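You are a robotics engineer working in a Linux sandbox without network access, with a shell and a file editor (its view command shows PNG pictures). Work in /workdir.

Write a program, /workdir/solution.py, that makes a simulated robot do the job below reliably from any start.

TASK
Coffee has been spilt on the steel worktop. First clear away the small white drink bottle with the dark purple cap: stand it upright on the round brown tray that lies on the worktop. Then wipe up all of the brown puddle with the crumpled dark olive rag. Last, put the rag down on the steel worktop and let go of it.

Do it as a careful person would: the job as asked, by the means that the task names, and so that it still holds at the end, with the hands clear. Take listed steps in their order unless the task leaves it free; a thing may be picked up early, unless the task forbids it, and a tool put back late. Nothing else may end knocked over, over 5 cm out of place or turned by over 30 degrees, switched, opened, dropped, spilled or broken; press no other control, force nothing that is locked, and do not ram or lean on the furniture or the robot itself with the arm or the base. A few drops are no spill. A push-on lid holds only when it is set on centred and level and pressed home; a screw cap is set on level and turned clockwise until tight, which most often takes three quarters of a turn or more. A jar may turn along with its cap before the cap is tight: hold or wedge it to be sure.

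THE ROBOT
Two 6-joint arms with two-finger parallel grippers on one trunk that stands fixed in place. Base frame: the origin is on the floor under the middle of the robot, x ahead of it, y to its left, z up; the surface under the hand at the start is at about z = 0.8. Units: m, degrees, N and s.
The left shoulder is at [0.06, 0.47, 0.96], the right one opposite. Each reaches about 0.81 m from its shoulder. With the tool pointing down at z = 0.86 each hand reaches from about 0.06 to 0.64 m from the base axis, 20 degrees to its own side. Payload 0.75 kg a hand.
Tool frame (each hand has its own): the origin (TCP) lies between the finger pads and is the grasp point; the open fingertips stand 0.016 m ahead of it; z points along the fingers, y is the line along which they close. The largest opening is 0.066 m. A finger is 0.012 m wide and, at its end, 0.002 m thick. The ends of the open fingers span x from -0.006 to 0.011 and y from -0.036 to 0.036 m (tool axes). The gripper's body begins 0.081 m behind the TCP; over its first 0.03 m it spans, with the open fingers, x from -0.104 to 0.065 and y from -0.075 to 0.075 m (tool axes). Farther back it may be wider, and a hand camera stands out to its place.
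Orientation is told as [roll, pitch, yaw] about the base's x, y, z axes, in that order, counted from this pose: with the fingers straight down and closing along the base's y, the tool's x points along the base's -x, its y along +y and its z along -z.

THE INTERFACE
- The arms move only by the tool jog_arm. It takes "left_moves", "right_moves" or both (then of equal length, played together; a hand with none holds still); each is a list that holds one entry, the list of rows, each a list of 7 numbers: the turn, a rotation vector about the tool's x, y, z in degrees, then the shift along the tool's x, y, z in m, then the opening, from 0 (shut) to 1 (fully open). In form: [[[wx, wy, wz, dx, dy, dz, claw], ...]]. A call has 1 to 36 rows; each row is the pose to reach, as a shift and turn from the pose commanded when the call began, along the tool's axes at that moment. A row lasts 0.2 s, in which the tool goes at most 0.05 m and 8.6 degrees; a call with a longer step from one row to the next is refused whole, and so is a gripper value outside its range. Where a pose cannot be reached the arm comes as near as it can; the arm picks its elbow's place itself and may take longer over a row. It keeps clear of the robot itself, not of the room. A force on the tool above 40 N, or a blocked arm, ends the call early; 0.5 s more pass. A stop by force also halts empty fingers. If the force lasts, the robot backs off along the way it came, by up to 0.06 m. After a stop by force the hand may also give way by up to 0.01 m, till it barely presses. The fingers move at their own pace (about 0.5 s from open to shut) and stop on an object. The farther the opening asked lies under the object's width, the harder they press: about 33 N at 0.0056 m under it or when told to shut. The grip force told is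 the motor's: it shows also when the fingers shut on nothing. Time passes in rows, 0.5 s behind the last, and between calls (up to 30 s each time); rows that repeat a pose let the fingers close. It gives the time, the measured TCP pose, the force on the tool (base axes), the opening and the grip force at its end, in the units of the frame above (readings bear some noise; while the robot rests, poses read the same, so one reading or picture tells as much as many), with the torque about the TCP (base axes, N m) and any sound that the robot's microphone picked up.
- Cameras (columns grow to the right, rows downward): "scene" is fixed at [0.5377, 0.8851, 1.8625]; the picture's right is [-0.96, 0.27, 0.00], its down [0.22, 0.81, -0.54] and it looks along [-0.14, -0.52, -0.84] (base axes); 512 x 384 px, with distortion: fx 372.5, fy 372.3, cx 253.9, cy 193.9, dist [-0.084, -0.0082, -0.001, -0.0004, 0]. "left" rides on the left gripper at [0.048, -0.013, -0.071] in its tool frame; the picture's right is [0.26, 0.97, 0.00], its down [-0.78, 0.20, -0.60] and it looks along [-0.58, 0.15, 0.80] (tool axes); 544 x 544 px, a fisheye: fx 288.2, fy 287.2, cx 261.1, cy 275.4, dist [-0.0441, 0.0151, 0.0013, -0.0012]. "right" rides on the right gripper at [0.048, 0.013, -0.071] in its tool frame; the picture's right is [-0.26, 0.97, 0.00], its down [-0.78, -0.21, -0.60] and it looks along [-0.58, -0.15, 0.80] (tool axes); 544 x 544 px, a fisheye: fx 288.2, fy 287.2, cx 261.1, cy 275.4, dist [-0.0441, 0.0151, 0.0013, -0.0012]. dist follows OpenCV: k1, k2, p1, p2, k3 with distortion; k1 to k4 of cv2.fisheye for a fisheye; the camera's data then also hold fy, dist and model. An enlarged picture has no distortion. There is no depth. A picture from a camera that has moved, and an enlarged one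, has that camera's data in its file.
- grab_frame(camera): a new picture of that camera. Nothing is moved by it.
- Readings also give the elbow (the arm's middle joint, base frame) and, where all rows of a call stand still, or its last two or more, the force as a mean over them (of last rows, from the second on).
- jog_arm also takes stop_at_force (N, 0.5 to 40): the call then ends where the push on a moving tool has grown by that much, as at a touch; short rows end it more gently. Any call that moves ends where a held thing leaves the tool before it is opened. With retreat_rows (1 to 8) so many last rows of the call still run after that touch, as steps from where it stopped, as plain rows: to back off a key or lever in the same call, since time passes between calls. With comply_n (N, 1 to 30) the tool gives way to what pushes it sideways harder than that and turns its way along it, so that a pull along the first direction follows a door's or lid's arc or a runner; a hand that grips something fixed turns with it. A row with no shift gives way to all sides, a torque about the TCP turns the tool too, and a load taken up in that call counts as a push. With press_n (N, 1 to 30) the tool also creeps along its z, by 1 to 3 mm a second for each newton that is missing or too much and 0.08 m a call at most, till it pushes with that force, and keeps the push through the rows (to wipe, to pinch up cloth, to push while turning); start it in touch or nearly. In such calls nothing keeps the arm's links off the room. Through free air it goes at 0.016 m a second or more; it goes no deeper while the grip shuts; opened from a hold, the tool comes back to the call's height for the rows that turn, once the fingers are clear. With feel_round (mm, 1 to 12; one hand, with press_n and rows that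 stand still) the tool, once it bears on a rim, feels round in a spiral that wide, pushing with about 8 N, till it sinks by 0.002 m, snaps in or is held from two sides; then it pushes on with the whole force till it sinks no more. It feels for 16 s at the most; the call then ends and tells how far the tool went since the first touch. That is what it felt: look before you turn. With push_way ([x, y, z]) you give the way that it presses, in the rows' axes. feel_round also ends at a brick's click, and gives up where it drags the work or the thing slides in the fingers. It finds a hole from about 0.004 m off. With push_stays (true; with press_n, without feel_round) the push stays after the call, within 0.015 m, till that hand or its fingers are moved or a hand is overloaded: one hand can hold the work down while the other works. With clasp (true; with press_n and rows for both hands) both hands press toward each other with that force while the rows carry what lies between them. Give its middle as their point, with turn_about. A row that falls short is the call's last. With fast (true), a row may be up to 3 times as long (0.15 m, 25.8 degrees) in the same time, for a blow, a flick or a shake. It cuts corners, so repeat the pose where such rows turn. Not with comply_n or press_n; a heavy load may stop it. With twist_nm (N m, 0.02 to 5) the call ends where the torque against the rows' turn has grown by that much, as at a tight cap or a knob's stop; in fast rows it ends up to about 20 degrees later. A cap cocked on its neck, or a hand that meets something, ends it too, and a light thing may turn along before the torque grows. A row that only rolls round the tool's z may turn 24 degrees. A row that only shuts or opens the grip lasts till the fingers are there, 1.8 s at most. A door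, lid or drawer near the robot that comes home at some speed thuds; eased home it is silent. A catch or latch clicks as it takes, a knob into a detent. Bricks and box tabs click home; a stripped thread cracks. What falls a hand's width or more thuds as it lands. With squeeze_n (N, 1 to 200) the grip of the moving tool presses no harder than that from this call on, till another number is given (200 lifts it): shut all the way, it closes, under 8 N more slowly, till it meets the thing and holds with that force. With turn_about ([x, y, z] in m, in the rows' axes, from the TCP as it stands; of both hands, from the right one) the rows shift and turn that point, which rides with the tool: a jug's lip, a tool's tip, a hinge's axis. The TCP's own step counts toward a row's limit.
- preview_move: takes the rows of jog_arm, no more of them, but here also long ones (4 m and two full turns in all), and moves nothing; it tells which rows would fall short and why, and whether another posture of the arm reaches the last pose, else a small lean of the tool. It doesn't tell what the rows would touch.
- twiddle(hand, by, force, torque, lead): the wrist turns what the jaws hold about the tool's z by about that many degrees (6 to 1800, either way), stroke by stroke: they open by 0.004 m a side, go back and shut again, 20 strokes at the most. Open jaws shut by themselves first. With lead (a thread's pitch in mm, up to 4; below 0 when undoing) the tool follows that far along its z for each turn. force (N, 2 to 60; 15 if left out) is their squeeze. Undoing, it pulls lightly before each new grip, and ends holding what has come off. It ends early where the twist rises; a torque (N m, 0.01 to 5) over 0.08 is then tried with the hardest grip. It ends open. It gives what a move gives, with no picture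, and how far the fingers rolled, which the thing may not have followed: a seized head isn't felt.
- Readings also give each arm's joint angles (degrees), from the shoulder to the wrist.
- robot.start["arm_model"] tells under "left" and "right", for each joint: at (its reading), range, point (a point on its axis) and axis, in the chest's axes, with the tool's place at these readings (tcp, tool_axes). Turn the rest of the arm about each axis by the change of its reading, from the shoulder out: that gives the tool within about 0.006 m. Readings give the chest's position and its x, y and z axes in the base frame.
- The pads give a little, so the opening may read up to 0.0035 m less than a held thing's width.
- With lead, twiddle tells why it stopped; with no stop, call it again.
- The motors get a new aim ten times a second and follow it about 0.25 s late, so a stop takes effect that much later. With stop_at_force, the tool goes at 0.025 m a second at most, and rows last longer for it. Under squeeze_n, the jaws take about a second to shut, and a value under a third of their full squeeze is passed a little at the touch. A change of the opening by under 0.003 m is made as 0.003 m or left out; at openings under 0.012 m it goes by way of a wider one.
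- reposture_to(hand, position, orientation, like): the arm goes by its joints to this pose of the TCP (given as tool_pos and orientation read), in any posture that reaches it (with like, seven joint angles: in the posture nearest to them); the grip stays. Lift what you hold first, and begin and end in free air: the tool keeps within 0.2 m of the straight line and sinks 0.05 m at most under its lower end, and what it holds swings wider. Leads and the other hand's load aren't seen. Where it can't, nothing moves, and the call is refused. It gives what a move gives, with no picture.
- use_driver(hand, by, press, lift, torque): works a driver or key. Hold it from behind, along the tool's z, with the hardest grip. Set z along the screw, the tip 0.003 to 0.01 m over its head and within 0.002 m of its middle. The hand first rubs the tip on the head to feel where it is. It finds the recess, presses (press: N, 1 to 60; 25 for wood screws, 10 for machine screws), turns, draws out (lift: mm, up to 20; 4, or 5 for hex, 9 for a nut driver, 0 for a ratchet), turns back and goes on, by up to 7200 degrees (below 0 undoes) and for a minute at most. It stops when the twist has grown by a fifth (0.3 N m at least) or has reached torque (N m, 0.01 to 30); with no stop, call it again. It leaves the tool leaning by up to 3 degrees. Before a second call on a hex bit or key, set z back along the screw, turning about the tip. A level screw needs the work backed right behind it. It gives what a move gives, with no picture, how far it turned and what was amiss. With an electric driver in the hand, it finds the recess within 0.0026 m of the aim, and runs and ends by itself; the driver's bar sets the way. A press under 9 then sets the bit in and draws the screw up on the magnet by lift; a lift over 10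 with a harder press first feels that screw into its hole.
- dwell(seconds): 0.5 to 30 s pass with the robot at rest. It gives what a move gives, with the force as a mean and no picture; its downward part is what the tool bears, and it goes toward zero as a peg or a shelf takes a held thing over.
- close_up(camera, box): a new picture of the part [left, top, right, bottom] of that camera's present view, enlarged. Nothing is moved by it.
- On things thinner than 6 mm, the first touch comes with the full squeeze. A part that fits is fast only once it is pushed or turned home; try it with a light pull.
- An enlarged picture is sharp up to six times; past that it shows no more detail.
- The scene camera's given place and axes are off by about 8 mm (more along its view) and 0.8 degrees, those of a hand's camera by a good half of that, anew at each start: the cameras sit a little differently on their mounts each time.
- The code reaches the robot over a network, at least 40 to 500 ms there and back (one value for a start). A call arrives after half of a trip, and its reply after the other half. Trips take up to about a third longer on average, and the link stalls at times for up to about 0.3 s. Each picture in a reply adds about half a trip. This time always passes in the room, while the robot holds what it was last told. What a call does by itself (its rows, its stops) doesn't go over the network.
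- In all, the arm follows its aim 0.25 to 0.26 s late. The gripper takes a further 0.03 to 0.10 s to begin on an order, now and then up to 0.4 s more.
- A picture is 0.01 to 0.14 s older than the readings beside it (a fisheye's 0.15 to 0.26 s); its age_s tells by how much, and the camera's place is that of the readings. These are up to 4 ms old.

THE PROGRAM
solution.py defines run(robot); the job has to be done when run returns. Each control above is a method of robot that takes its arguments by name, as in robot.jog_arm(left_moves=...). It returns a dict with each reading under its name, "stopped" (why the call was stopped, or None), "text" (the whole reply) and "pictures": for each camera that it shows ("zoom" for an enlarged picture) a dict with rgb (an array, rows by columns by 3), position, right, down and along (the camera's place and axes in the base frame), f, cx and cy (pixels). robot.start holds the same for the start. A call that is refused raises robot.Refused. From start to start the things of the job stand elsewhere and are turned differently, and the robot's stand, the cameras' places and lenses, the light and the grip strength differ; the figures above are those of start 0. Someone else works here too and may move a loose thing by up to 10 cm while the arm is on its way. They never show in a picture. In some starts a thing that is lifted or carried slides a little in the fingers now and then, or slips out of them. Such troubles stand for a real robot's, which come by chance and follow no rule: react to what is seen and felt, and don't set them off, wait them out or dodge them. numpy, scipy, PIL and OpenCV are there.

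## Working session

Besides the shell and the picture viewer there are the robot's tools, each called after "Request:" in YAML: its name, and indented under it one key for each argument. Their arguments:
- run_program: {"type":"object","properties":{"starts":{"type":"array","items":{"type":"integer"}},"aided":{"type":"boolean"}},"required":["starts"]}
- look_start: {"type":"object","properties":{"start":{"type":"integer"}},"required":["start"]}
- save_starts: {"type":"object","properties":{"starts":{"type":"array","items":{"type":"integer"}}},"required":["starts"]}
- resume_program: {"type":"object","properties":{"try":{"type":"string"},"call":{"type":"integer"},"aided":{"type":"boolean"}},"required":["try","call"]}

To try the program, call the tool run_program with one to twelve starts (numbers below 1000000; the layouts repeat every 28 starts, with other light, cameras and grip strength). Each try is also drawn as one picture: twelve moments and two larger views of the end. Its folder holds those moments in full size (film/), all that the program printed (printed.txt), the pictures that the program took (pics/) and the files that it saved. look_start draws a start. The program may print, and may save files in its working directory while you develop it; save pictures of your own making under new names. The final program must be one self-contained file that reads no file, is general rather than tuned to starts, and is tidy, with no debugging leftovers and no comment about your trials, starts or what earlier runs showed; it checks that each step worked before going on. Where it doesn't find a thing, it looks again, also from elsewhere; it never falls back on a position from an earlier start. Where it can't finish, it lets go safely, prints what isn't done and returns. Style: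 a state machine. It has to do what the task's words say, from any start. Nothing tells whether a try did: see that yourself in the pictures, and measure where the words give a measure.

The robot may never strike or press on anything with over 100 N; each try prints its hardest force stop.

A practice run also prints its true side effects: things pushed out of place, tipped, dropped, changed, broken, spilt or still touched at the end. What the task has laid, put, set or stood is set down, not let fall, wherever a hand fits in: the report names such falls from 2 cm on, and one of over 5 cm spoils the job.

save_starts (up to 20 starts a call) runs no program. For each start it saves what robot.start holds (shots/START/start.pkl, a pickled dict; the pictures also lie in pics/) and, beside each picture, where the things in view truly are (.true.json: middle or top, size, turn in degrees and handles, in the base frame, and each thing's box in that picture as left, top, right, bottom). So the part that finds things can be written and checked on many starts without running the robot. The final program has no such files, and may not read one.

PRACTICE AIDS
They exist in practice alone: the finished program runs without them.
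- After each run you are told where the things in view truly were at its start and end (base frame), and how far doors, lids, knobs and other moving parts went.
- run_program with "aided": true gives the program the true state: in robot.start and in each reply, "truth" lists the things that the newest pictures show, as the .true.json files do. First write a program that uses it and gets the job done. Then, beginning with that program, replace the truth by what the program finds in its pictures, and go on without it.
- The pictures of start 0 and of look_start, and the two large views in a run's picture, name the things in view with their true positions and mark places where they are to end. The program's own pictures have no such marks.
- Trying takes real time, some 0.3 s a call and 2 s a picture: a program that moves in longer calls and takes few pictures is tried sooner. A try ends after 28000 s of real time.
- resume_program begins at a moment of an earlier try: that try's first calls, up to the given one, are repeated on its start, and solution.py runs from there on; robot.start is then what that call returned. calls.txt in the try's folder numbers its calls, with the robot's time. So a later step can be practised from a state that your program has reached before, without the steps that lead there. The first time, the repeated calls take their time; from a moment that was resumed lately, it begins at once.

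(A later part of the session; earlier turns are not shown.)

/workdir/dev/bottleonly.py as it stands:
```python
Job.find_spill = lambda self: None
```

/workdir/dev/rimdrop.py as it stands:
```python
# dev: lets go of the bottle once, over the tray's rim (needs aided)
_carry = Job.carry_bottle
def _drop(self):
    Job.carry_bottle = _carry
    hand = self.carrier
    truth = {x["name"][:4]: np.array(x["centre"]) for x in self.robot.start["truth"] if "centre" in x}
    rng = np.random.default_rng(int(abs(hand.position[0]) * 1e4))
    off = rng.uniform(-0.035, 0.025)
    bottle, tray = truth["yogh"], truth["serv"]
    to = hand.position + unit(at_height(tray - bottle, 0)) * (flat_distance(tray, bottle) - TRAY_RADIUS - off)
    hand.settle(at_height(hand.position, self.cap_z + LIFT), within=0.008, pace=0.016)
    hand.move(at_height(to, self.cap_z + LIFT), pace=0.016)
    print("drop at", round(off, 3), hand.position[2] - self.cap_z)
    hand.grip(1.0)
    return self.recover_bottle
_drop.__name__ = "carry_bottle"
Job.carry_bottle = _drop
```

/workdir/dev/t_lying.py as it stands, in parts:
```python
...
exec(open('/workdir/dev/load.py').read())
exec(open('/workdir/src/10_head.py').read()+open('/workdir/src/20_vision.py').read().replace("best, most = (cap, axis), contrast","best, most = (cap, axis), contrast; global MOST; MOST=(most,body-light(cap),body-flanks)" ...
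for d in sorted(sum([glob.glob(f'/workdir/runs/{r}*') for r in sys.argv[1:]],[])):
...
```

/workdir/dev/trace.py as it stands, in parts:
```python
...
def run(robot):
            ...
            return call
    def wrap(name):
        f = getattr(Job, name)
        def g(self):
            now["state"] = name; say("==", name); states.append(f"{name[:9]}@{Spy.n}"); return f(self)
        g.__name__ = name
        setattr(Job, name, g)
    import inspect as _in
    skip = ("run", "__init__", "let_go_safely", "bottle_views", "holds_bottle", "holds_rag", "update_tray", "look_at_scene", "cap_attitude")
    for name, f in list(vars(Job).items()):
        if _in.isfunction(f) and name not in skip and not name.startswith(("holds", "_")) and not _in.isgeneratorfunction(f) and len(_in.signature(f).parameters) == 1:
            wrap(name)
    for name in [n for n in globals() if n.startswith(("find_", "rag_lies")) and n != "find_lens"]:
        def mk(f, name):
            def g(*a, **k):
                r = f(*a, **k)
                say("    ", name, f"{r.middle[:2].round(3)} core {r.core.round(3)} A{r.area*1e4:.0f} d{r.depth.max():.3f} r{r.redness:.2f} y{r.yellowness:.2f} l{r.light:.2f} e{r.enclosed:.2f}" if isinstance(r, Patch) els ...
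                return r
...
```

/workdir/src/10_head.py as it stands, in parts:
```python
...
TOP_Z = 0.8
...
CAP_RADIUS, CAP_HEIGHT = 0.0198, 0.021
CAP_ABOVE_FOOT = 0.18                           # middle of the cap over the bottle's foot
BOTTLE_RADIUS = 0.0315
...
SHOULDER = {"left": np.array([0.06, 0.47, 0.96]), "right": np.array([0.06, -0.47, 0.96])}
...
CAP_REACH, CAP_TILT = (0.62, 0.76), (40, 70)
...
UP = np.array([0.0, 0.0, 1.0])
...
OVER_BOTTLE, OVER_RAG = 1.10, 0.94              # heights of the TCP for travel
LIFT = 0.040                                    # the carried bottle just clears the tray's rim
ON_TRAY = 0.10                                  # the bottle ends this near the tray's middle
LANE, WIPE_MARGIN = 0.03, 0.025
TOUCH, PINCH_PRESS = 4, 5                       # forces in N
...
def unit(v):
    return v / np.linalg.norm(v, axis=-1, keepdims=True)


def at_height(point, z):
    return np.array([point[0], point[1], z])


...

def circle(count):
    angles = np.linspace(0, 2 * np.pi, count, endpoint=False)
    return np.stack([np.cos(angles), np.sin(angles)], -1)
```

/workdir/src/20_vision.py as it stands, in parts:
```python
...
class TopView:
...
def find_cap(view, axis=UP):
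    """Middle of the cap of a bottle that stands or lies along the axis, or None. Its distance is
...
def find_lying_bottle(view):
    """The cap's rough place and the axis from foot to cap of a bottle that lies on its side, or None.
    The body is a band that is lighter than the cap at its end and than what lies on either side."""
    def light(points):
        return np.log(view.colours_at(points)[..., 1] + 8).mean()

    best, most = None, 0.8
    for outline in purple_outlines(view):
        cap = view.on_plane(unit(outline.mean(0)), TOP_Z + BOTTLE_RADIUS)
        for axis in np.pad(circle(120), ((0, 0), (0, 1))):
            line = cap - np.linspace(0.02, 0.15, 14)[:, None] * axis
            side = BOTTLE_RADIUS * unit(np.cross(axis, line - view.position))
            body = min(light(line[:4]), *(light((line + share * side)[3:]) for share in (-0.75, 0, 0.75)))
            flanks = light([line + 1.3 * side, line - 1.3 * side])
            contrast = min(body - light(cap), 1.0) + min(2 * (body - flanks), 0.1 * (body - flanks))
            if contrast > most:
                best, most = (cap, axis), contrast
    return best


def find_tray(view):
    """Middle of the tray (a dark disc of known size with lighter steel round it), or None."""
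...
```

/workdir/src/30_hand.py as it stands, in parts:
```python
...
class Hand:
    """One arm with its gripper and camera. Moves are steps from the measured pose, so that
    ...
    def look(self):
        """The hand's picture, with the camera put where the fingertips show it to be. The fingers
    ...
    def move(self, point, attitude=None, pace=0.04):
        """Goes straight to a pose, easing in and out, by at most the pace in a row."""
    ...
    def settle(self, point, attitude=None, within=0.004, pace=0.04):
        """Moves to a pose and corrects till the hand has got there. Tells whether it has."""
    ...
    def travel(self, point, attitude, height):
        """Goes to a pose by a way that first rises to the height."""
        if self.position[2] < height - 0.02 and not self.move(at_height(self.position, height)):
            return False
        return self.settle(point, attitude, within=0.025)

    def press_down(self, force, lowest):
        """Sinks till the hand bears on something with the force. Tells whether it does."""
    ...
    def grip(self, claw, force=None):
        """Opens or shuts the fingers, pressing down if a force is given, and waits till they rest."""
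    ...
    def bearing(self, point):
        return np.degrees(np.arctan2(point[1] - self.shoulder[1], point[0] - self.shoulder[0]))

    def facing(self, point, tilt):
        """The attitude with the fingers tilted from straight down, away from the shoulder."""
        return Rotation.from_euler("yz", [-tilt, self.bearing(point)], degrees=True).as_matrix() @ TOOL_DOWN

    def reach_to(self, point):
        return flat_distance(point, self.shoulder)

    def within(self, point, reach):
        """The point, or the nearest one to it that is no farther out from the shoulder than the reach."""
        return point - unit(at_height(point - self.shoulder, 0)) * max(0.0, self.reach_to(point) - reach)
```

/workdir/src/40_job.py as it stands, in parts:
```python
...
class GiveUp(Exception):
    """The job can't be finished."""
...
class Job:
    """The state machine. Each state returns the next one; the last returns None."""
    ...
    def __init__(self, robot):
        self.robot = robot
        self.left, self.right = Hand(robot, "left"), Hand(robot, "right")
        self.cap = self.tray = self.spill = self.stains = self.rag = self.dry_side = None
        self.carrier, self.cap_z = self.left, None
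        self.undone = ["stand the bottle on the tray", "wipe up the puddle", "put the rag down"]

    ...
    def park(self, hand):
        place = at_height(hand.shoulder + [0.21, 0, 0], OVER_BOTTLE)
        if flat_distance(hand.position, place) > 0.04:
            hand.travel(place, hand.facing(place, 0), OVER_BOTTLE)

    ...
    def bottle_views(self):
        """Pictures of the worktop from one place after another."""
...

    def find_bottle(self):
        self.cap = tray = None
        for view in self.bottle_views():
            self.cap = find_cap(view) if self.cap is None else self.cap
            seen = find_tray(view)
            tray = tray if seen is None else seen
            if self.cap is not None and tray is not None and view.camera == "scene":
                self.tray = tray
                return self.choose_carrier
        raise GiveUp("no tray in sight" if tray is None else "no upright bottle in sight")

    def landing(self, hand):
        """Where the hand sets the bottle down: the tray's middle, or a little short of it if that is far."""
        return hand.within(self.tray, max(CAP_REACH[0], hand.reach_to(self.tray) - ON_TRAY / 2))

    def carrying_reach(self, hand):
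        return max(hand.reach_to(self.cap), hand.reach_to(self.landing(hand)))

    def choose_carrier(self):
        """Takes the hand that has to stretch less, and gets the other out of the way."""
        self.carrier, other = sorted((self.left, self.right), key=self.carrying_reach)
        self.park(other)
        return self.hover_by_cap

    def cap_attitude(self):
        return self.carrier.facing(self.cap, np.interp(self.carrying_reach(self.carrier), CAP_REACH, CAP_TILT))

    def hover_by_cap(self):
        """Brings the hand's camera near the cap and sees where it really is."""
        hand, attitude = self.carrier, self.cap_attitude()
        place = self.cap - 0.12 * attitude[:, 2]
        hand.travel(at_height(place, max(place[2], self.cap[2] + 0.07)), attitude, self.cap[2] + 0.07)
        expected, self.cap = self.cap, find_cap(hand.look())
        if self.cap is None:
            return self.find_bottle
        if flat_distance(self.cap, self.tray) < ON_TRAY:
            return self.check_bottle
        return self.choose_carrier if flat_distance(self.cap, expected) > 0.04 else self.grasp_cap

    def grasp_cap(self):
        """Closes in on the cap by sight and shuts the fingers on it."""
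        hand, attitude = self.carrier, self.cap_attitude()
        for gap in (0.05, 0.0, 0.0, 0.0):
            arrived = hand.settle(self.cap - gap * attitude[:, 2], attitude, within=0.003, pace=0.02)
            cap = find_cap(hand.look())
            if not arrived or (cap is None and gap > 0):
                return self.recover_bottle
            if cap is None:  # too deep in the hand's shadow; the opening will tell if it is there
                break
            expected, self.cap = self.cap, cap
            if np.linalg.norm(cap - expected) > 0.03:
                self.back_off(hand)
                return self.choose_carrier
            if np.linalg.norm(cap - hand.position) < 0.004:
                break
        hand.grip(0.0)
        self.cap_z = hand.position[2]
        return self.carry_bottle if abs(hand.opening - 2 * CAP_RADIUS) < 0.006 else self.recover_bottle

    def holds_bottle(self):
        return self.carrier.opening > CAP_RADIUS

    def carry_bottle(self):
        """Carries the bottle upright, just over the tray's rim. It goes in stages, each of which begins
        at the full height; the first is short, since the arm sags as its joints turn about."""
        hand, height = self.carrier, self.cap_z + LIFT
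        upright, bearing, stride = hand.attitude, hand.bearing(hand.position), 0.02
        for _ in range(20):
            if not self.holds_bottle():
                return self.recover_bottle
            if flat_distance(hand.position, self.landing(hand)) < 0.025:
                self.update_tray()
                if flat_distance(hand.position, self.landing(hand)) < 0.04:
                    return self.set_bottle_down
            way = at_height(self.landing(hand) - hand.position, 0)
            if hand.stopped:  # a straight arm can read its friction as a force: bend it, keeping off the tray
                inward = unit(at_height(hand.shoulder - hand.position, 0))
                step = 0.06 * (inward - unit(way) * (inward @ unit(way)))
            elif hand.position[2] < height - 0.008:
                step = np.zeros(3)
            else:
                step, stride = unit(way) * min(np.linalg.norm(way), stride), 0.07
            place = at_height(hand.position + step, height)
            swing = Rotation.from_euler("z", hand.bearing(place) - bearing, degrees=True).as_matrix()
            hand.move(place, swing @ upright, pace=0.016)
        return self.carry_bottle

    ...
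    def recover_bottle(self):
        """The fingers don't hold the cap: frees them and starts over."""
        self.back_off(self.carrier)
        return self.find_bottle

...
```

```bash
cd /workdir; cp -r src tmp/src_before_standup; python3 - <<'E'
s=open('src/20_vision.py').read()
s=s.replace('''    best, most = None, 0.8
''','''    best, most = None, 0.2
''').replace('''            flanks = light([line + 1.3 * side, line - 1.3 * side])
            contrast = min(body - light(cap), 1.0) + min(2 * (body - flanks), 0.1 * (body - flanks))
            if contrast > most:
''','''            contrast = body - light([line + 1.3 * side, line - 1.3 * side])
            if contrast > most and body - light(cap) > 0.5:
''')
open('src/20_vision.py','w').write(s)

s=open('src/10_head.py').read()
s=s.replace('''ON_TRAY = 0.10 ''','''RAISING_TILT = 70                               # between the fingers and a bottle that they stand up
ON_TRAY = 0.10 ''')
s=s.replace('''def circle(count):''','''def heading(way):
    return np.degrees(np.arctan2(way[1], way[0]))


def rotation(axis, angle):
    return Rotation.from_rotvec(angle * axis, degrees=True).as_matrix()


def circle(count):''')
open('src/10_head.py','w').write(s)

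s=open('src/30_hand.py').read()
s=s.replace("return np.degrees(np.arctan2(point[1] - self.shoulder[1], point[0] - self.shoulder[0]))","return heading(point - self.shoulder)")
open('src/30_hand.py','w').write(s)

s=open('src/40_job.py').read()
s=s.replace("self.carrier, self.cap_z = self.left, None","self.carrier, self.axis, self.cap_z = self.left, UP, None")
old=s[s.index('    def find_bottle(self):'):s.index('    def landing(self')]
new='''    def find_bottle(self):
        self.cap, self.axis, tray = None, UP, None
        for view in self.bottle_views():
            self.cap = find_cap(view) if self.cap is None else self.cap
            if self.cap is None and view.camera != "scene" and self.sees_lying_bottle(view):
                return self.grasp_cap
            seen = find_tray(view)
            tray = tray if seen is None else seen
            if self.cap is not None and tray is not None and view.camera == "scene":
                self.tray = tray
                return self.choose_carrier
        raise GiveUp("no tray in sight" if tray is None else "no bottle in sight")

    def sees_lying_bottle(self, view):
        """Whether the picture shows the bottle on its side, and a look from over its cap bears that out."""
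        lying = find_lying_bottle(view)
        if lying is None:
            return False
        cap, axis = lying
        hand, other = sorted((self.left, self.right), key=lambda hand: hand.reach_to(cap))
        self.park(other)
        place = hand.within(at_height(cap, OVER_BOTTLE), 0.42)
        hand.travel(place, hand.facing(place, 25), OVER_BOTTLE)
        view = hand.look()
        lying = find_lying_bottle(view)
        cap = None if lying is None else find_cap(view, lying[1])
        if cap is not None:
            self.carrier, self.cap, self.axis = hand, cap, lying[1]
        return cap is not None

'''
s=s.replace(old,new)
old=s[s.index('    def cap_attitude(self):'):s.index('    def hover_by_cap(self')]
new='''    def cap_attitude(self):
        """The attitude for gripping the cap. The fingers always close square to the bottle's axis."""
        hand = self.carrier
        if self.axis is UP:
            return hand.facing(self.cap, np.interp(self.carrying_reach(hand), CAP_REACH, CAP_TILT))
        closing = unit(np.cross(self.axis, hand.facing(self.cap, 18)[:, 2]))
        fingers = rotation(closing, -RAISING_TILT) @ -self.axis
        return np.column_stack([np.cross(closing, fingers), closing, fingers])

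'''
s=s.replace(old,new)
old=s[s.index('    def grasp_cap(self):'):s.index('    def holds_bottle(self')]
new='''    def grasp_cap(self):
        """Closes in on the cap by sight and shuts the fingers on it."""
        hand, attitude = self.carrier, self.cap_attitude()
        for gap in (0.05, 0.0, 0.0, 0.0) if self.axis is UP else (0.12, 0.05, 0.0, 0.0, 0.0):
            arrived = hand.settle(self.cap - gap * attitude[:, 2], attitude, within=0.003, pace=0.02)
            cap = find_cap(hand.look(), self.axis)
            if not arrived or (cap is None and gap > 0):
                return self.recover_bottle
            if cap is None:  # too deep in the hand's shadow; the opening will tell if it is there
                break
            expected, self.cap = self.cap, cap
            if np.linalg.norm(cap - expected) > 0.04:
                return self.recover_bottle
            if np.linalg.norm(cap - hand.position) < 0.004:
                break
        hand.grip(0.0)
        if abs(hand.opening - 2 * CAP_RADIUS) > 0.006:
            return self.recover_bottle
        self.cap_z = hand.position[2]
        return self.carry_bottle if self.axis is UP else self.raise_bottle

    def raise_bottle(self):
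        """Stands a lying bottle up. The cap can't bear its weight sideways, so it is tipped up over the
        edge of its foot, which is first drawn clear of what it lies against. The hand ends askew to
        the arm, where the wrist turns freely."""
        hand, hinge = self.carrier, np.cross(self.axis, UP)
        lever, attitude = CAP_ABOVE_FOOT * self.axis + BOTTLE_RADIUS * UP, hand.attitude
        edge = hand.position - lever + 0.07 * self.axis + 0.005 * UP
        askew = (heading(rotation(hinge, 90) @ attitude[:, 2]) - hand.bearing(edge) + 180) % 360 - 180
        for angle in range(10, 100, 10):
            turn = rotation(UP, np.interp(angle, (30, 90), (0, np.copysign(35, askew) - askew))) @ rotation(hinge, angle)
            if not hand.move(edge + turn @ lever, turn @ attitude, pace=0.02) or not self.holds_bottle():
                break
        if self.holds_bottle():
            hand.press_down(TOUCH, TOP_Z + BOTTLE_RADIUS)
        return self.recover_bottle

'''
s=s.replace(old,new)
s=s.replace('''            swing = Rotation.from_euler("z", hand.bearing(place) - bearing, degrees=True).as_matrix()
            hand.move(place, swing @ upright, pace=0.016)''','''            hand.move(place, rotation(UP, hand.bearing(place) - bearing) @ upright, pace=0.016)''')
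s=s.replace('''"""The fingers don't hold the cap: frees them and starts over."""''','''"""Frees the fingers and starts over."""''')
open('src/40_job.py','w').write(s)
E
cat src/*.py > tmp/m.py; cd tmp; python3 - <<'E'
from m import *
class H:
    shoulder=SHOULDER['left']; facing=Hand.facing; bearing=Hand.bearing
j=Job.__new__(Job); j.carrier=H(); j.cap=np.array([.51,.22,.836]); j.axis=np.array([0.3,0.954,0])
A=j.cap_attitude(); print(A.round(2), np.linalg.det(A))
print((rotation(np.cross(j.axis,UP),90)@A).round(2), rotation(np.cross(j.axis,UP),90)@j.axis); print(H().facing(j.cap,70).round(2))
E
```

```text
[[-0.38 -0.91  0.17]
 [-0.87  0.29 -0.41]
 [ 0.33 -0.3  -0.9 ]] 1.000116
[[-0.2  -0.82  0.54]
 [-0.28  0.58  0.77]
 [-0.94  0.   -0.34]] [-2.73310635e-05 -8.69127818e-05  1.00005799e+00]
[[-0.3   0.49  0.82]
 [ 0.17  0.87 -0.46]
 [-0.94 -0.   -0.34]]
```

```bash
cd /workdir; sed -i 's/off = rng.uniform(-0.035, 0.025)/off = rng.uniform(-0.028, -0.012) if rng.random() < 0.5 else rng.uniform(-0.006, 0.01)/' dev/rimdrop.py; sed -i 's/"update_tray", "look_at_scene", "cap_attitude")/"update_tray", "look_at_scene", "cap_attitude")/' dev/trace.py; sed -i 's/else str(np.shape(r) or r))/else np.round(r, 3).tolist() if isinstance(r, tuple) else str(np.shape(r) or r))/' dev/trace.py; cat src/*.py dev/rimdrop.py dev/bottleonly.py dev/trace.py > solution.py; python3 -m py_compile solution.py
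```

```text
(no output)
```

Request:
run_program:
  starts: [62,64,65,67,69,70,71,72]
  aided: true

```text
start 62: the program ran to its end; ended at 136 s after 76 calls; force stops 0; side effects: yoghurt drink was dropped, not set down; picture: runs/022_start62/film.png
truly, at the start (base frame, m): yoghurt drink bottle middle [0.459, -0.048, 0.893], turned -82.0 degrees; serving tray middle [0.53, 0.18, 0.812], turned -90.0 degrees; wiping rag middle [0.578, -0.125, 0.814], its own corners [[0.513, -0.073, 0.802], [0.602, -0.043, 0.802], [0.583, -0.035, 0.804], [0.509, -0.235, 0.811]], 31% lying open; steel worktop top [0.55, 0.2, 0.8], turned -90.0 degrees; bottle cap middle [0.459, -0.048, 0.98], turned -82.0 degrees; saucer middle [0.57, 0.439, 0.81], turned -90.0 degrees
truly, at the end (base frame, m): yoghurt drink bottle middle [0.501, 0.091, 0.898], turned -164.0 degrees; serving tray middle [0.53, 0.18, 0.812], turned -90.0 degrees; wiping rag middle [0.578, -0.125, 0.814], its own corners [[0.513, -0.073, 0.802], [0.602, -0.043, 0.802], [0.583, -0.035, 0.804], [0.509, -0.235, 0.811]], 31% lying open; steel worktop top [0.55, 0.2, 0.8], turned -90.0 degrees; scale power key middle [0.49, -0.412, 0.823], slid to -0.0 (shut 0.0, open 0.002); coffee cup middle [0.361, 0.713, 0.834], turned -178.0 degrees; scale tare key middle [0.509, -0.547, 0.823], slid to -0.0 (shut 0.0, open 0.002); bar scale middle [0.556, -0.472, 0.815], turned -82.0 degrees; coffee cup middle [0.558, 0.578, 0.834], turned -117.0 degrees; bottle cap middle [0.678, -0.49, 1.106], turned 20.0 degrees; saucer middle [0.57, 0.439, 0.81], turned -90.0 degrees; blood orange syrup bottle middle [0.678, -0.49, 0.957], turned 20.0 degrees
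truly, parts that move: scale power key slides from 0 (shut) to 2 (open) mm: -0 at the start, -0 to -0 on the way, -0 at the end; scale tare key slides from 0 (shut) to 2 (open) mm: -0 at the start, -0 to -0 on the way, -0 at the end
drop at -0.016 0.03909999999999991
Done: the bottle stands on the tray, the puddle is wiped up, the rag is put down.
find_bott@0 choose_ca@6 hover_by_@6 grasp_cap@8 carry_bot@16 recover_b@22 find_bott@25 grasp_cap@36 raise_bot@50 recover_b@61 find_bott@64 choose_ca@70 hover_by_@70 check_bot@72 find_spil@76 t 135.5

start 64: the program ran to its end; ended at 152 s after 85 calls; force stops 0; side effects: none; picture: runs/022_start64/film.png
truly, at the start (base frame, m): yoghurt drink bottle middle [0.447, -0.059, 0.893], turned -178.0 degrees; serving tray middle [0.53, 0.18, 0.812], turned -90.0 degrees; wiping rag middle [0.578, -0.125, 0.814], its own corners [[0.513, -0.073, 0.802], [0.602, -0.043, 0.802], [0.583, -0.035, 0.804], [0.509, -0.235, 0.811]], 31% lying open; steel worktop top [0.55, 0.2, 0.8], turned -90.0 degrees; bottle cap middle [0.447, -0.059, 0.98], turned -178.0 degrees; scale power key middle [0.49, -0.412, 0.823], slid to -0.0 (shut 0.0, open 0.002); mint sprig middle [0.723, -0.233, 0.837], turned -90.0 degrees; ribbed glass middle [0.723, -0.233, 0.836], turned -90.0 degrees; bottle cap middle [0.736, -0.303, 0.949], turned -110.0 degrees
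truly, at the end (base frame, m): yoghurt drink bottle middle [0.53, 0.16, 0.898], turned 98.0 degrees; serving tray middle [0.53, 0.18, 0.812], turned -90.0 degrees; wiping rag middle [0.578, -0.125, 0.814], its own corners [[0.513, -0.073, 0.802], [0.602, -0.043, 0.802], [0.583, -0.035, 0.804], [0.509, -0.235, 0.811]], 31% lying open; steel worktop top [0.55, 0.2, 0.8], turned -90.0 degrees; scale power key middle [0.49, -0.412, 0.823], slid to -0.0 (shut 0.0, open 0.002); scale tare key middle [0.509, -0.547, 0.823], slid to -0.0 (shut 0.0, open 0.002); coffee cup middle [0.361, 0.713, 0.834], turned -178.0 degrees; bar scale middle [0.556, -0.472, 0.815], turned -82.0 degrees; bottle cap middle [0.678, -0.49, 1.106], turned 20.0 degrees; coffee cup middle [0.558, 0.578, 0.834], turned -117.0 degrees; bottle cap middle [0.53, 0.16, 0.985], turned 98.0 degrees; saucer middle [0.57, 0.439, 0.81], turned -90.0 degrees; blood orange syrup bottle middle [0.678, -0.49, 0.957], turned 20.0 degrees
truly, parts that move: scale power key slides from 0 (shut) to 2 (open) mm: -0 at the start, -0 to -0 on the way, -0 at the end; scale tare key slides from 0 (shut) to 2 (open) mm: -0 at the start, -0 to -0 on the way, -0 at the end
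drop at 0.002 0.046699999999999964
Done: the bottle stands on the tray, the puddle is wiped up, the rag is put down.
find_bott@0 choose_ca@6 hover_by_@6 grasp_cap@8 carry_bot@15 recover_b@21 find_bott@24 grasp_cap@29 raise_bot@39 recover_b@50 find_bott@53 choose_ca@58 hover_by_@58 grasp_cap@60 set_bottl@75 check_bot@81 find_spil@85 t 151.8

start 65: the program ran to its end; ended at 166 s after 92 calls; force stops 0; side effects: none; picture: runs/022_start65/film.png
truly, at the start (base frame, m): yoghurt drink bottle middle [0.407, -0.045, 0.893], turned 5.0 degrees; serving tray middle [0.48, 0.18, 0.812], turned -90.0 degrees; wiping rag middle [0.528, -0.125, 0.814], its own corners [[0.463, -0.073, 0.802], [0.552, -0.043, 0.802], [0.533, -0.036, 0.804], [0.459, -0.235, 0.811]], 31% lying open; steel worktop top [0.5, 0.2, 0.8], turned -90.0 degrees; bottle cap middle [0.407, -0.045, 0.98], turned 5.0 degrees; saucer middle [0.521, 0.439, 0.81], turned -90.0 degrees; scale power key middle [0.44, -0.413, 0.823], slid to -0.0 (shut 0.0, open 0.002)
truly, at the end (base frame, m): yoghurt drink bottle middle [0.466, 0.198, 0.898], turned 73.0 degrees; serving tray middle [0.481, 0.179, 0.812], turned -90.0 degrees; wiping rag middle [0.528, -0.125, 0.814], its own corners [[0.463, -0.073, 0.802], [0.552, -0.043, 0.802], [0.533, -0.036, 0.804], [0.459, -0.235, 0.811]], 31% lying open; steel worktop top [0.5, 0.2, 0.8], turned -90.0 degrees; scale power key middle [0.44, -0.413, 0.823], slid to -0.0 (shut 0.0, open 0.002); scale tare key middle [0.459, -0.547, 0.823], slid to -0.0 (shut 0.0, open 0.002); bottle cap middle [0.466, 0.198, 0.985], turned 73.0 degrees; bottle cap middle [0.628, -0.49, 1.106], turned 20.0 degrees; coffee cup middle [0.311,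 0.713, 0.834], turned -178.0 degrees; bar scale middle [0.506, -0.472, 0.815], turned -82.0 degrees; coffee cup middle [0.508, 0.578, 0.834], turned -117.0 degrees; saucer middle [0.521, 0.439, 0.81], turned -90.0 degrees; blood orange syrup bottle middle [0.628, -0.49, 0.957], turned 20.0 degrees; bottle cap middle [0.664, -0.396, 1.034], turned -98.0 degrees; bottle cap middle [0.648, -0.668, 1.034], turned -145.0 degrees
truly, parts that move: scale power key slides from 0 (shut) to 2 (open) mm: -0 at the start, -0 to -0 on the way, -0 at the end; scale tare key slides from 0 (shut) to 2 (open) mm: -0 at the start, -0 to -0 on the way, -0 at the end
drop at -0.016 0.04289999999999994
Done: the bottle stands on the tray, the puddle is wiped up, the rag is put down.
find_bott@0 choose_ca@5 hover_by_@5 grasp_cap@7 carry_bot@15 recover_b@21 find_bott@24 grasp_cap@28 raise_bot@47 recover_b@58 find_bott@61 choose_ca@65 hover_by_@65 grasp_cap@67 set_bottl@82 check_bot@88 find_spil@92 t 165.3

start 67: the program ran to its end; ended at 161 s after 94 calls; force stops 0; side effects: none; picture: runs/022_start67/film.png
truly, at the start (base frame, m): yoghurt drink bottle middle [0.41, -0.009, 0.893], turned -103.0 degrees; serving tray middle [0.48, 0.23, 0.812], turned -90.0 degrees; wiping rag middle [0.528, -0.075, 0.814], its own corners [[0.463, -0.023, 0.802], [0.552, 0.007, 0.802], [0.533, 0.015, 0.804], [0.459, -0.185, 0.811]], 31% lying open; steel worktop top [0.5, 0.25, 0.8], turned -90.0 degrees; bottle cap middle [0.41, -0.009, 0.98], turned -103.0 degrees; scale power key middle [0.44, -0.362, 0.823], slid to -0.0 (shut 0.0, open 0.002); saucer middle [0.52, 0.489, 0.81], turned -90.0 degrees; mint sprig middle [0.673, -0.183, 0.837], turned -90.0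 degrees; bottle cap middle [0.686, -0.253, 0.949], turned -110.0 degrees; ribbed glass middle [0.673, -0.183, 0.836], turned -90.0 degrees; bar spoon middle [0.736, -0.125, 0.959], turned 132.0 degrees; steel muddler middle [0.719, -0.154, 0.883], turned -90.0 degrees; squeeze bottle middle [0.686, -0.253, 0.869], turned -110.0 degrees; long muddler middle [0.772, -0.129, 0.977], turned -90.0 degrees; bar spoon middle [0.772, -0.056, 0.958], turned -8.0 degrees; bar scale middle [0.506, -0.422, 0.815], turned -82.0 degrees
truly, at the end (base frame, m): yoghurt drink bottle middle [0.493, 0.234, 0.898], turned -52.0 degrees; serving tray middle [0.48, 0.23, 0.812], turned -90.0 degrees; wiping rag middle [0.528, -0.075, 0.814], its own corners [[0.463, -0.023, 0.802], [0.552, 0.007, 0.802], [0.533, 0.015, 0.804], [0.459, -0.185, 0.811]], 31% lying open; steel worktop top [0.5, 0.25, 0.8], turned -90.0 degrees; scale tare key middle [0.459, -0.497, 0.823], slid to -0.0 (shut 0.0, open 0.002); scale power key middle [0.44, -0.362, 0.823], slid to -0.0 (shut 0.0, open 0.002); bottle cap middle [0.493, 0.234, 0.985], turned -52.0 degrees; bottle cap middle [0.628, -0.44, 1.106], turned 20.0 degrees; bar scale middle [0.506, -0.422, 0.815], turned -82.0 degrees; saucer middle [0.52, 0.489, 0.81], turned -90.0 degrees; blood orange syrup bottle middle [0.628, -0.44, 0.957], turned 20.0 degrees; coffee cup middle [0.508, 0.628, 0.834], turned -117.0 degrees; coffee cup middle [0.311, 0.763, 0.834], turned -178.0 degrees; bottle cap middle [0.648, -0.618, 1.034], turned -145.0 degrees; bottle cap middle [0.664, -0.346, 1.034], turned -98.0 degrees; bottle cap middle [0.72, -0.462, 1.081], turned -140.0 degrees
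truly, parts that move: scale power key slides from 0 (shut) to 2 (open) mm: -0 at the start, -0 to -0 on the way, -0 at the end; scale tare key slides from 0 (shut) to 2 (open) mm: -0 at the start, -0 to -0 on the way, -0 at the end
drop at 0.007 0.04179999999999995
Done: the bottle stands on the tray, the puddle is wiped up, the rag is put down.
find_bott@0 choose_ca@6 hover_by_@6 grasp_cap@8 carry_bot@14 recover_b@20 find_bott@23 grasp_cap@33 raise_bot@47 recover_b@58 find_bott@61 choose_ca@66 hover_by_@66 grasp_cap@68 set_bottl@85 check_bot@90 find_spil@94 t 160.8

start 69: the program ran to its end; ended at 144 s after 85 calls; force stops 0; side effects: none; picture: runs/022_start69/film.png
truly, at the start (base frame, m): yoghurt drink bottle middle [0.455, -0.012, 0.893], turned 85.0 degrees; serving tray middle [0.53, 0.23, 0.812], turned -90.0 degrees; wiping rag middle [0.578, -0.075, 0.814], its own corners [[0.513, -0.023, 0.802], [0.602, 0.007, 0.802], [0.583, 0.015, 0.804], [0.509, -0.185, 0.811]], 31% lying open; steel worktop top [0.55, 0.25, 0.8], turned -90.0 degrees; bottle cap middle [0.455, -0.012, 0.98], turned 85.0 degrees; bar scale middle [0.556, -0.422, 0.815], turned -82.0 degrees; bottle cap middle [0.736, -0.253, 0.949], turned -110.0 degrees; mint sprig middle [0.723, -0.183, 0.837], turned -90.0 degrees; ribbed glass middle [0.723, -0.183, 0.836], turned -90.0 degrees; bottle cap middle [0.714, -0.346, 1.034], turned -98.0 degrees
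truly, at the end (base frame, m): yoghurt drink bottle middle [0.569, 0.156, 0.898], turned 98.0 degrees; serving tray middle [0.53, 0.23, 0.812], turned -90.0 degrees; wiping rag middle [0.578, -0.075, 0.814], its own corners [[0.513, -0.023, 0.802], [0.602, 0.007, 0.802], [0.583, 0.015, 0.804], [0.509, -0.185, 0.811]], 31% lying open; steel worktop top [0.55, 0.25, 0.8], turned -90.0 degrees; scale tare key middle [0.509, -0.497, 0.823], slid to -0.0 (shut 0.0, open 0.002); scale power key middle [0.49, -0.362, 0.823], slid to -0.0 (shut 0.0, open 0.002); bar scale middle [0.556, -0.422, 0.815], turned -82.0 degrees; bottle cap middle [0.678, -0.44, 1.106], turned 20.0 degrees; coffee cup middle [0.361, 0.763, 0.834], turned -178.0 degrees; saucer middle [0.57, 0.489, 0.81], turned -90.0 degrees; coffee cup middle [0.558, 0.628, 0.834], turned -117.0 degrees; blood orange syrup bottle middle [0.678, -0.44, 0.957], turned 20.0 degrees; bottle cap middle [0.569, 0.156, 0.985], turned 98.0 degrees; bottle cap middle [0.698, -0.618, 1.034], turned -145.0 degrees
truly, parts that move: scale tare key slides from 0 (shut) to 2 (open) mm: -0 at the start, -0 to -0 on the way, -0 at the end; scale power key slides from 0 (shut) to 2 (open) mm: -0 at the start, -0 to -0 on the way, -0 at the end
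drop at -0.027 0.042100000000000026
Done: the bottle stands on the tray, the puddle is wiped up, the rag is put down.
find_bott@0 choose_ca@6 hover_by_@6 grasp_cap@8 carry_bot@14 recover_b@20 find_bott@23 choose_ca@32 hover_by_@33 find_bott@35 grasp_cap@40 raise_bot@57 recover_b@68 find_bott@71 choose_ca@78 hover_by_@79 check_bot@81 find_spil@85 t 143.9

start 70: the program ran to its end; ended at 145 s after 84 calls; force stops 0; side effects: none; picture: runs/022_start70/film.png
truly, at the start (base frame, m): yoghurt drink bottle middle [0.409, -0.004, 0.893], turned 71.0 degrees; serving tray middle [0.48, 0.23, 0.812], turned -90.0 degrees; wiping rag middle [0.528, -0.075, 0.814], its own corners [[0.463, -0.023, 0.802], [0.552, 0.007, 0.802], [0.533, 0.014, 0.804], [0.459, -0.185, 0.811]], 31% lying open; steel worktop top [0.5, 0.25, 0.8], turned -90.0 degrees; bottle cap middle [0.409, -0.004, 0.98], turned 71.0 degrees; scale power key middle [0.44, -0.363, 0.823], slid to -0.0 (shut 0.0, open 0.002); bottle cap middle [0.686, -0.253, 0.949], turned -110.0 degrees; mint sprig middle [0.673, -0.183, 0.837], turned -90.0 degrees; ribbed glass middle [0.673, -0.183, 0.836], turned -90.0 degrees; bar spoon middle [0.736, -0.125, 0.959], turned 132.0 degrees; steel muddler middle [0.719, -0.154, 0.883], turned -90.0 degrees; bottle cap middle [0.664, -0.346, 1.034], turned -98.0 degrees; squeeze bottle middle [0.686, -0.253, 0.869], turned -110.0 degrees; bar scale middle [0.506, -0.422, 0.815], turned -82.0 degrees; coconut milk bottle middle [0.664, -0.346, 0.919], turned -98.0 degrees; long muddler middle [0.772, -0.13, 0.977], turned -90.0 degrees
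truly, at the end (base frame, m): yoghurt drink bottle middle [0.464, 0.216, 0.898], turned -47.0 degrees; serving tray middle [0.48, 0.23, 0.812], turned -90.0 degrees; wiping rag middle [0.528, -0.075, 0.814], its own corners [[0.463, -0.023, 0.802], [0.552, 0.007, 0.802], [0.533, 0.014, 0.804], [0.459, -0.185, 0.811]], 31% lying open; steel worktop top [0.5, 0.25, 0.8], turned -90.0 degrees; bottle cap middle [0.464, 0.216, 0.985], turned -47.0 degrees; scale tare key middle [0.459, -0.497, 0.823], slid to -0.0 (shut 0.0, open 0.002); scale power key middle [0.44, -0.363, 0.823], slid to -0.0 (shut 0.0, open 0.002); bottle cap middle [0.628, -0.44, 1.106], turned 20.0 degrees; bar scale middle [0.506, -0.422, 0.815], turned -82.0 degrees; saucer middle [0.521, 0.489, 0.81], turned -90.0 degrees; coffee cup middle [0.508, 0.628, 0.834], turned -117.0 degrees; blood orange syrup bottle middle [0.628, -0.44, 0.957], turned 20.0 degrees; coffee cup middle [0.311, 0.763, 0.834], turned -178.0 degrees; bottle cap middle [0.648, -0.618, 1.034], turned -145.0 degrees; bottle cap middle [0.664, -0.346, 1.034], turned -98.0 degrees
truly, parts that move: scale power key slides from 0 (shut) to 2 (open) mm: -0 at the start, -0 to -0 on the way, -0 at the end; scale tare key slides from 0 (shut) to 2 (open) mm: -0 at the start, -0 to -0 on the way, -0 at the end
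drop at 0.001 0.045499999999999985
Done: the bottle stands on the tray, the puddle is wiped up, the rag is put down.
find_bott@0 choose_ca@5 hover_by_@5 grasp_cap@7 carry_bot@14 recover_b@20 find_bott@23 grasp_cap@28 raise_bot@38 recover_b@49 find_bott@52 choose_ca@57 hover_by_@57 grasp_cap@59 set_bottl@74 check_bot@80 find_spil@84 t 144.5

start 71: the program ran to its end; ended at 80 s after 55 calls; force stops 0; side effects: none; picture: runs/022_start71/film.png
truly, at the start (base frame, m): yoghurt drink bottle middle [0.414, -0.124, 0.893], turned 92.0 degrees; serving tray middle [0.48, 0.13, 0.812], turned -90.0 degrees; wiping rag middle [0.528, -0.175, 0.814], its own corners [[0.463, -0.123, 0.802], [0.552, -0.093, 0.802], [0.533, -0.086, 0.804], [0.459, -0.285, 0.811]], 31% lying open; steel worktop top [0.5, 0.15, 0.8], turned -90.0 degrees; bottle cap middle [0.414, -0.124, 0.98], turned 92.0 degrees; saucer middle [0.521, 0.389, 0.81], turned -90.0 degrees; scale power key middle [0.44, -0.463, 0.823], slid to -0.0 (shut 0.0, open 0.002)
truly, at the end (base frame, m): yoghurt drink bottle middle [0.491, 0.114, 0.898], turned 114.0 degrees; serving tray middle [0.48, 0.13, 0.812], turned -90.0 degrees; wiping rag middle [0.528, -0.175, 0.814], its own corners [[0.463, -0.123, 0.802], [0.552, -0.093, 0.802], [0.533, -0.086, 0.804], [0.459, -0.285, 0.811]], 31% lying open; steel worktop top [0.5, 0.15, 0.8], turned -90.0 degrees; scale power key middle [0.44, -0.463, 0.823], slid to -0.0 (shut 0.0, open 0.002); coffee cup middle [0.311, 0.663, 0.834], turned -178.0 degrees; scale tare key middle [0.459, -0.597, 0.823], slid to -0.0 (shut 0.0, open 0.002); bottle cap middle [0.628, -0.54, 1.106], turned 20.0 degrees; coffee cup middle [0.508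, 0.528, 0.834], turned -117.0 degrees; bar scale middle [0.506, -0.522, 0.815], turned -82.0 degrees; saucer middle [0.521, 0.389, 0.81], turned -90.0 degrees; bottle cap middle [0.664, -0.446, 1.034], turned -98.0 degrees; blood orange syrup bottle middle [0.628, -0.54, 0.957], turned 20.0 degrees; coffee cup middle [0.495, 0.698, 0.834], turned -156.0 degrees; bottle cap middle [0.491, 0.114, 0.985], turned 114.0 degrees; coconut milk bottle middle [0.664, -0.446, 0.919], turned -98.0 degrees
truly, parts that move: scale power key slides from 0 (shut) to 2 (open) mm: -0 at the start, -0 to -0 on the way, -0 at the end; scale tare key slides from 0 (shut) to 2 (open) mm: -0 at the start, -0 to -0 on the way, -0 at the end
STOP 19 carry_bottle stopped in row 5 (left hand): the held thing left the tool; the commanded pose is now the 
drop at -0.014 0.02529999999999999
Done: the bottle stands on the tray, the puddle is wiped up, the rag is put down.
find_bott@0 choose_ca@5 hover_by_@5 grasp_cap@7 carry_bot@18 recover_b@22 find_bott@25 choose_ca@29 hover_by_@29 grasp_cap@31 set_bottl@46 check_bot@51 find_spil@55 t 79.8

start 72: the program ran to its end; ended at 197 s after 126 calls; force stops 0; side effects: none; picture: runs/022_start72/film.png
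truly, at the start (base frame, m): yoghurt drink bottle middle [0.453, -0.073, 0.893], turned -178.0 degrees; serving tray middle [0.565, 0.159, 0.812], turned -2.0 degrees; wiping rag middle [0.578, -0.125, 0.814], its own corners [[0.513, -0.073, 0.802], [0.602, -0.043, 0.802], [0.583, -0.035, 0.804], [0.509, -0.235, 0.811]], 31% lying open; steel worktop top [0.55, 0.2, 0.8], turned -90.0 degrees; bottle cap middle [0.453, -0.073, 0.98], turned -178.0 degrees; scale power key middle [0.49, -0.412, 0.823], slid to -0.0 (shut 0.0, open 0.002)
truly, at the end (base frame, m): yoghurt drink bottle middle [0.547, 0.152, 0.898], turned -64.0 degrees; serving tray middle [0.565, 0.159, 0.812], turned -2.0 degrees; wiping rag middle [0.578, -0.125, 0.814], its own corners [[0.513, -0.073, 0.802], [0.602, -0.043, 0.802], [0.583, -0.035, 0.804], [0.509, -0.235, 0.811]], 31% lying open; steel worktop top [0.55, 0.2, 0.8], turned -90.0 degrees; scale power key middle [0.49, -0.412, 0.823], slid to -0.0 (shut 0.0, open 0.002); scale tare key middle [0.509, -0.547, 0.823], slid to -0.0 (shut 0.0, open 0.002); coffee cup middle [0.361, 0.713, 0.834], turned -178.0 degrees; bar scale middle [0.556, -0.472, 0.815], turned -82.0 degrees; bottle cap middle [0.678, -0.49, 1.106], turned 20.0 degrees; coffee cup middle [0.558, 0.578, 0.834], turned -117.0 degrees; saucer middle [0.57, 0.439, 0.81], turned -90.0 degrees; bottle cap middle [0.547, 0.152, 0.985], turned -64.0 degrees; blood orange syrup bottle middle [0.678, -0.49, 0.957], turned 20.0 degrees
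truly, parts that move: scale power key slides from 0 (shut) to 2 (open) mm: -0 at the start, -0 to -0 on the way, -0 at the end; scale tare key slides from 0 (shut) to 2 (open) mm: -0 at the start, -0 to -0 on the way, -0 at the end
drop at 0.01 0.04400000000000004
STOP 85 grasp_cap stopped in row 5 (left hand): the held thing left the tool; the commanded pose is now the 
Done: the bottle stands on the tray, the puddle is wiped up, the rag is put down.
find_bott@0 choose_ca@6 hover_by_@6 grasp_cap@8 carry_bot@14 recover_b@20 find_bott@23 choose_ca@29 hover_by_@29 find_bott@31 grasp_cap@38 raise_bot@51 recover_b@62 find_bott@65 choose_ca@70 hover_by_@70 grasp_cap@72 recover_b@85 find_bott@88 choose_ca@91 hover_by_@91 grasp_cap@93 set_bottl@116 check_bot@122 find_spil@126 t 197.3
```

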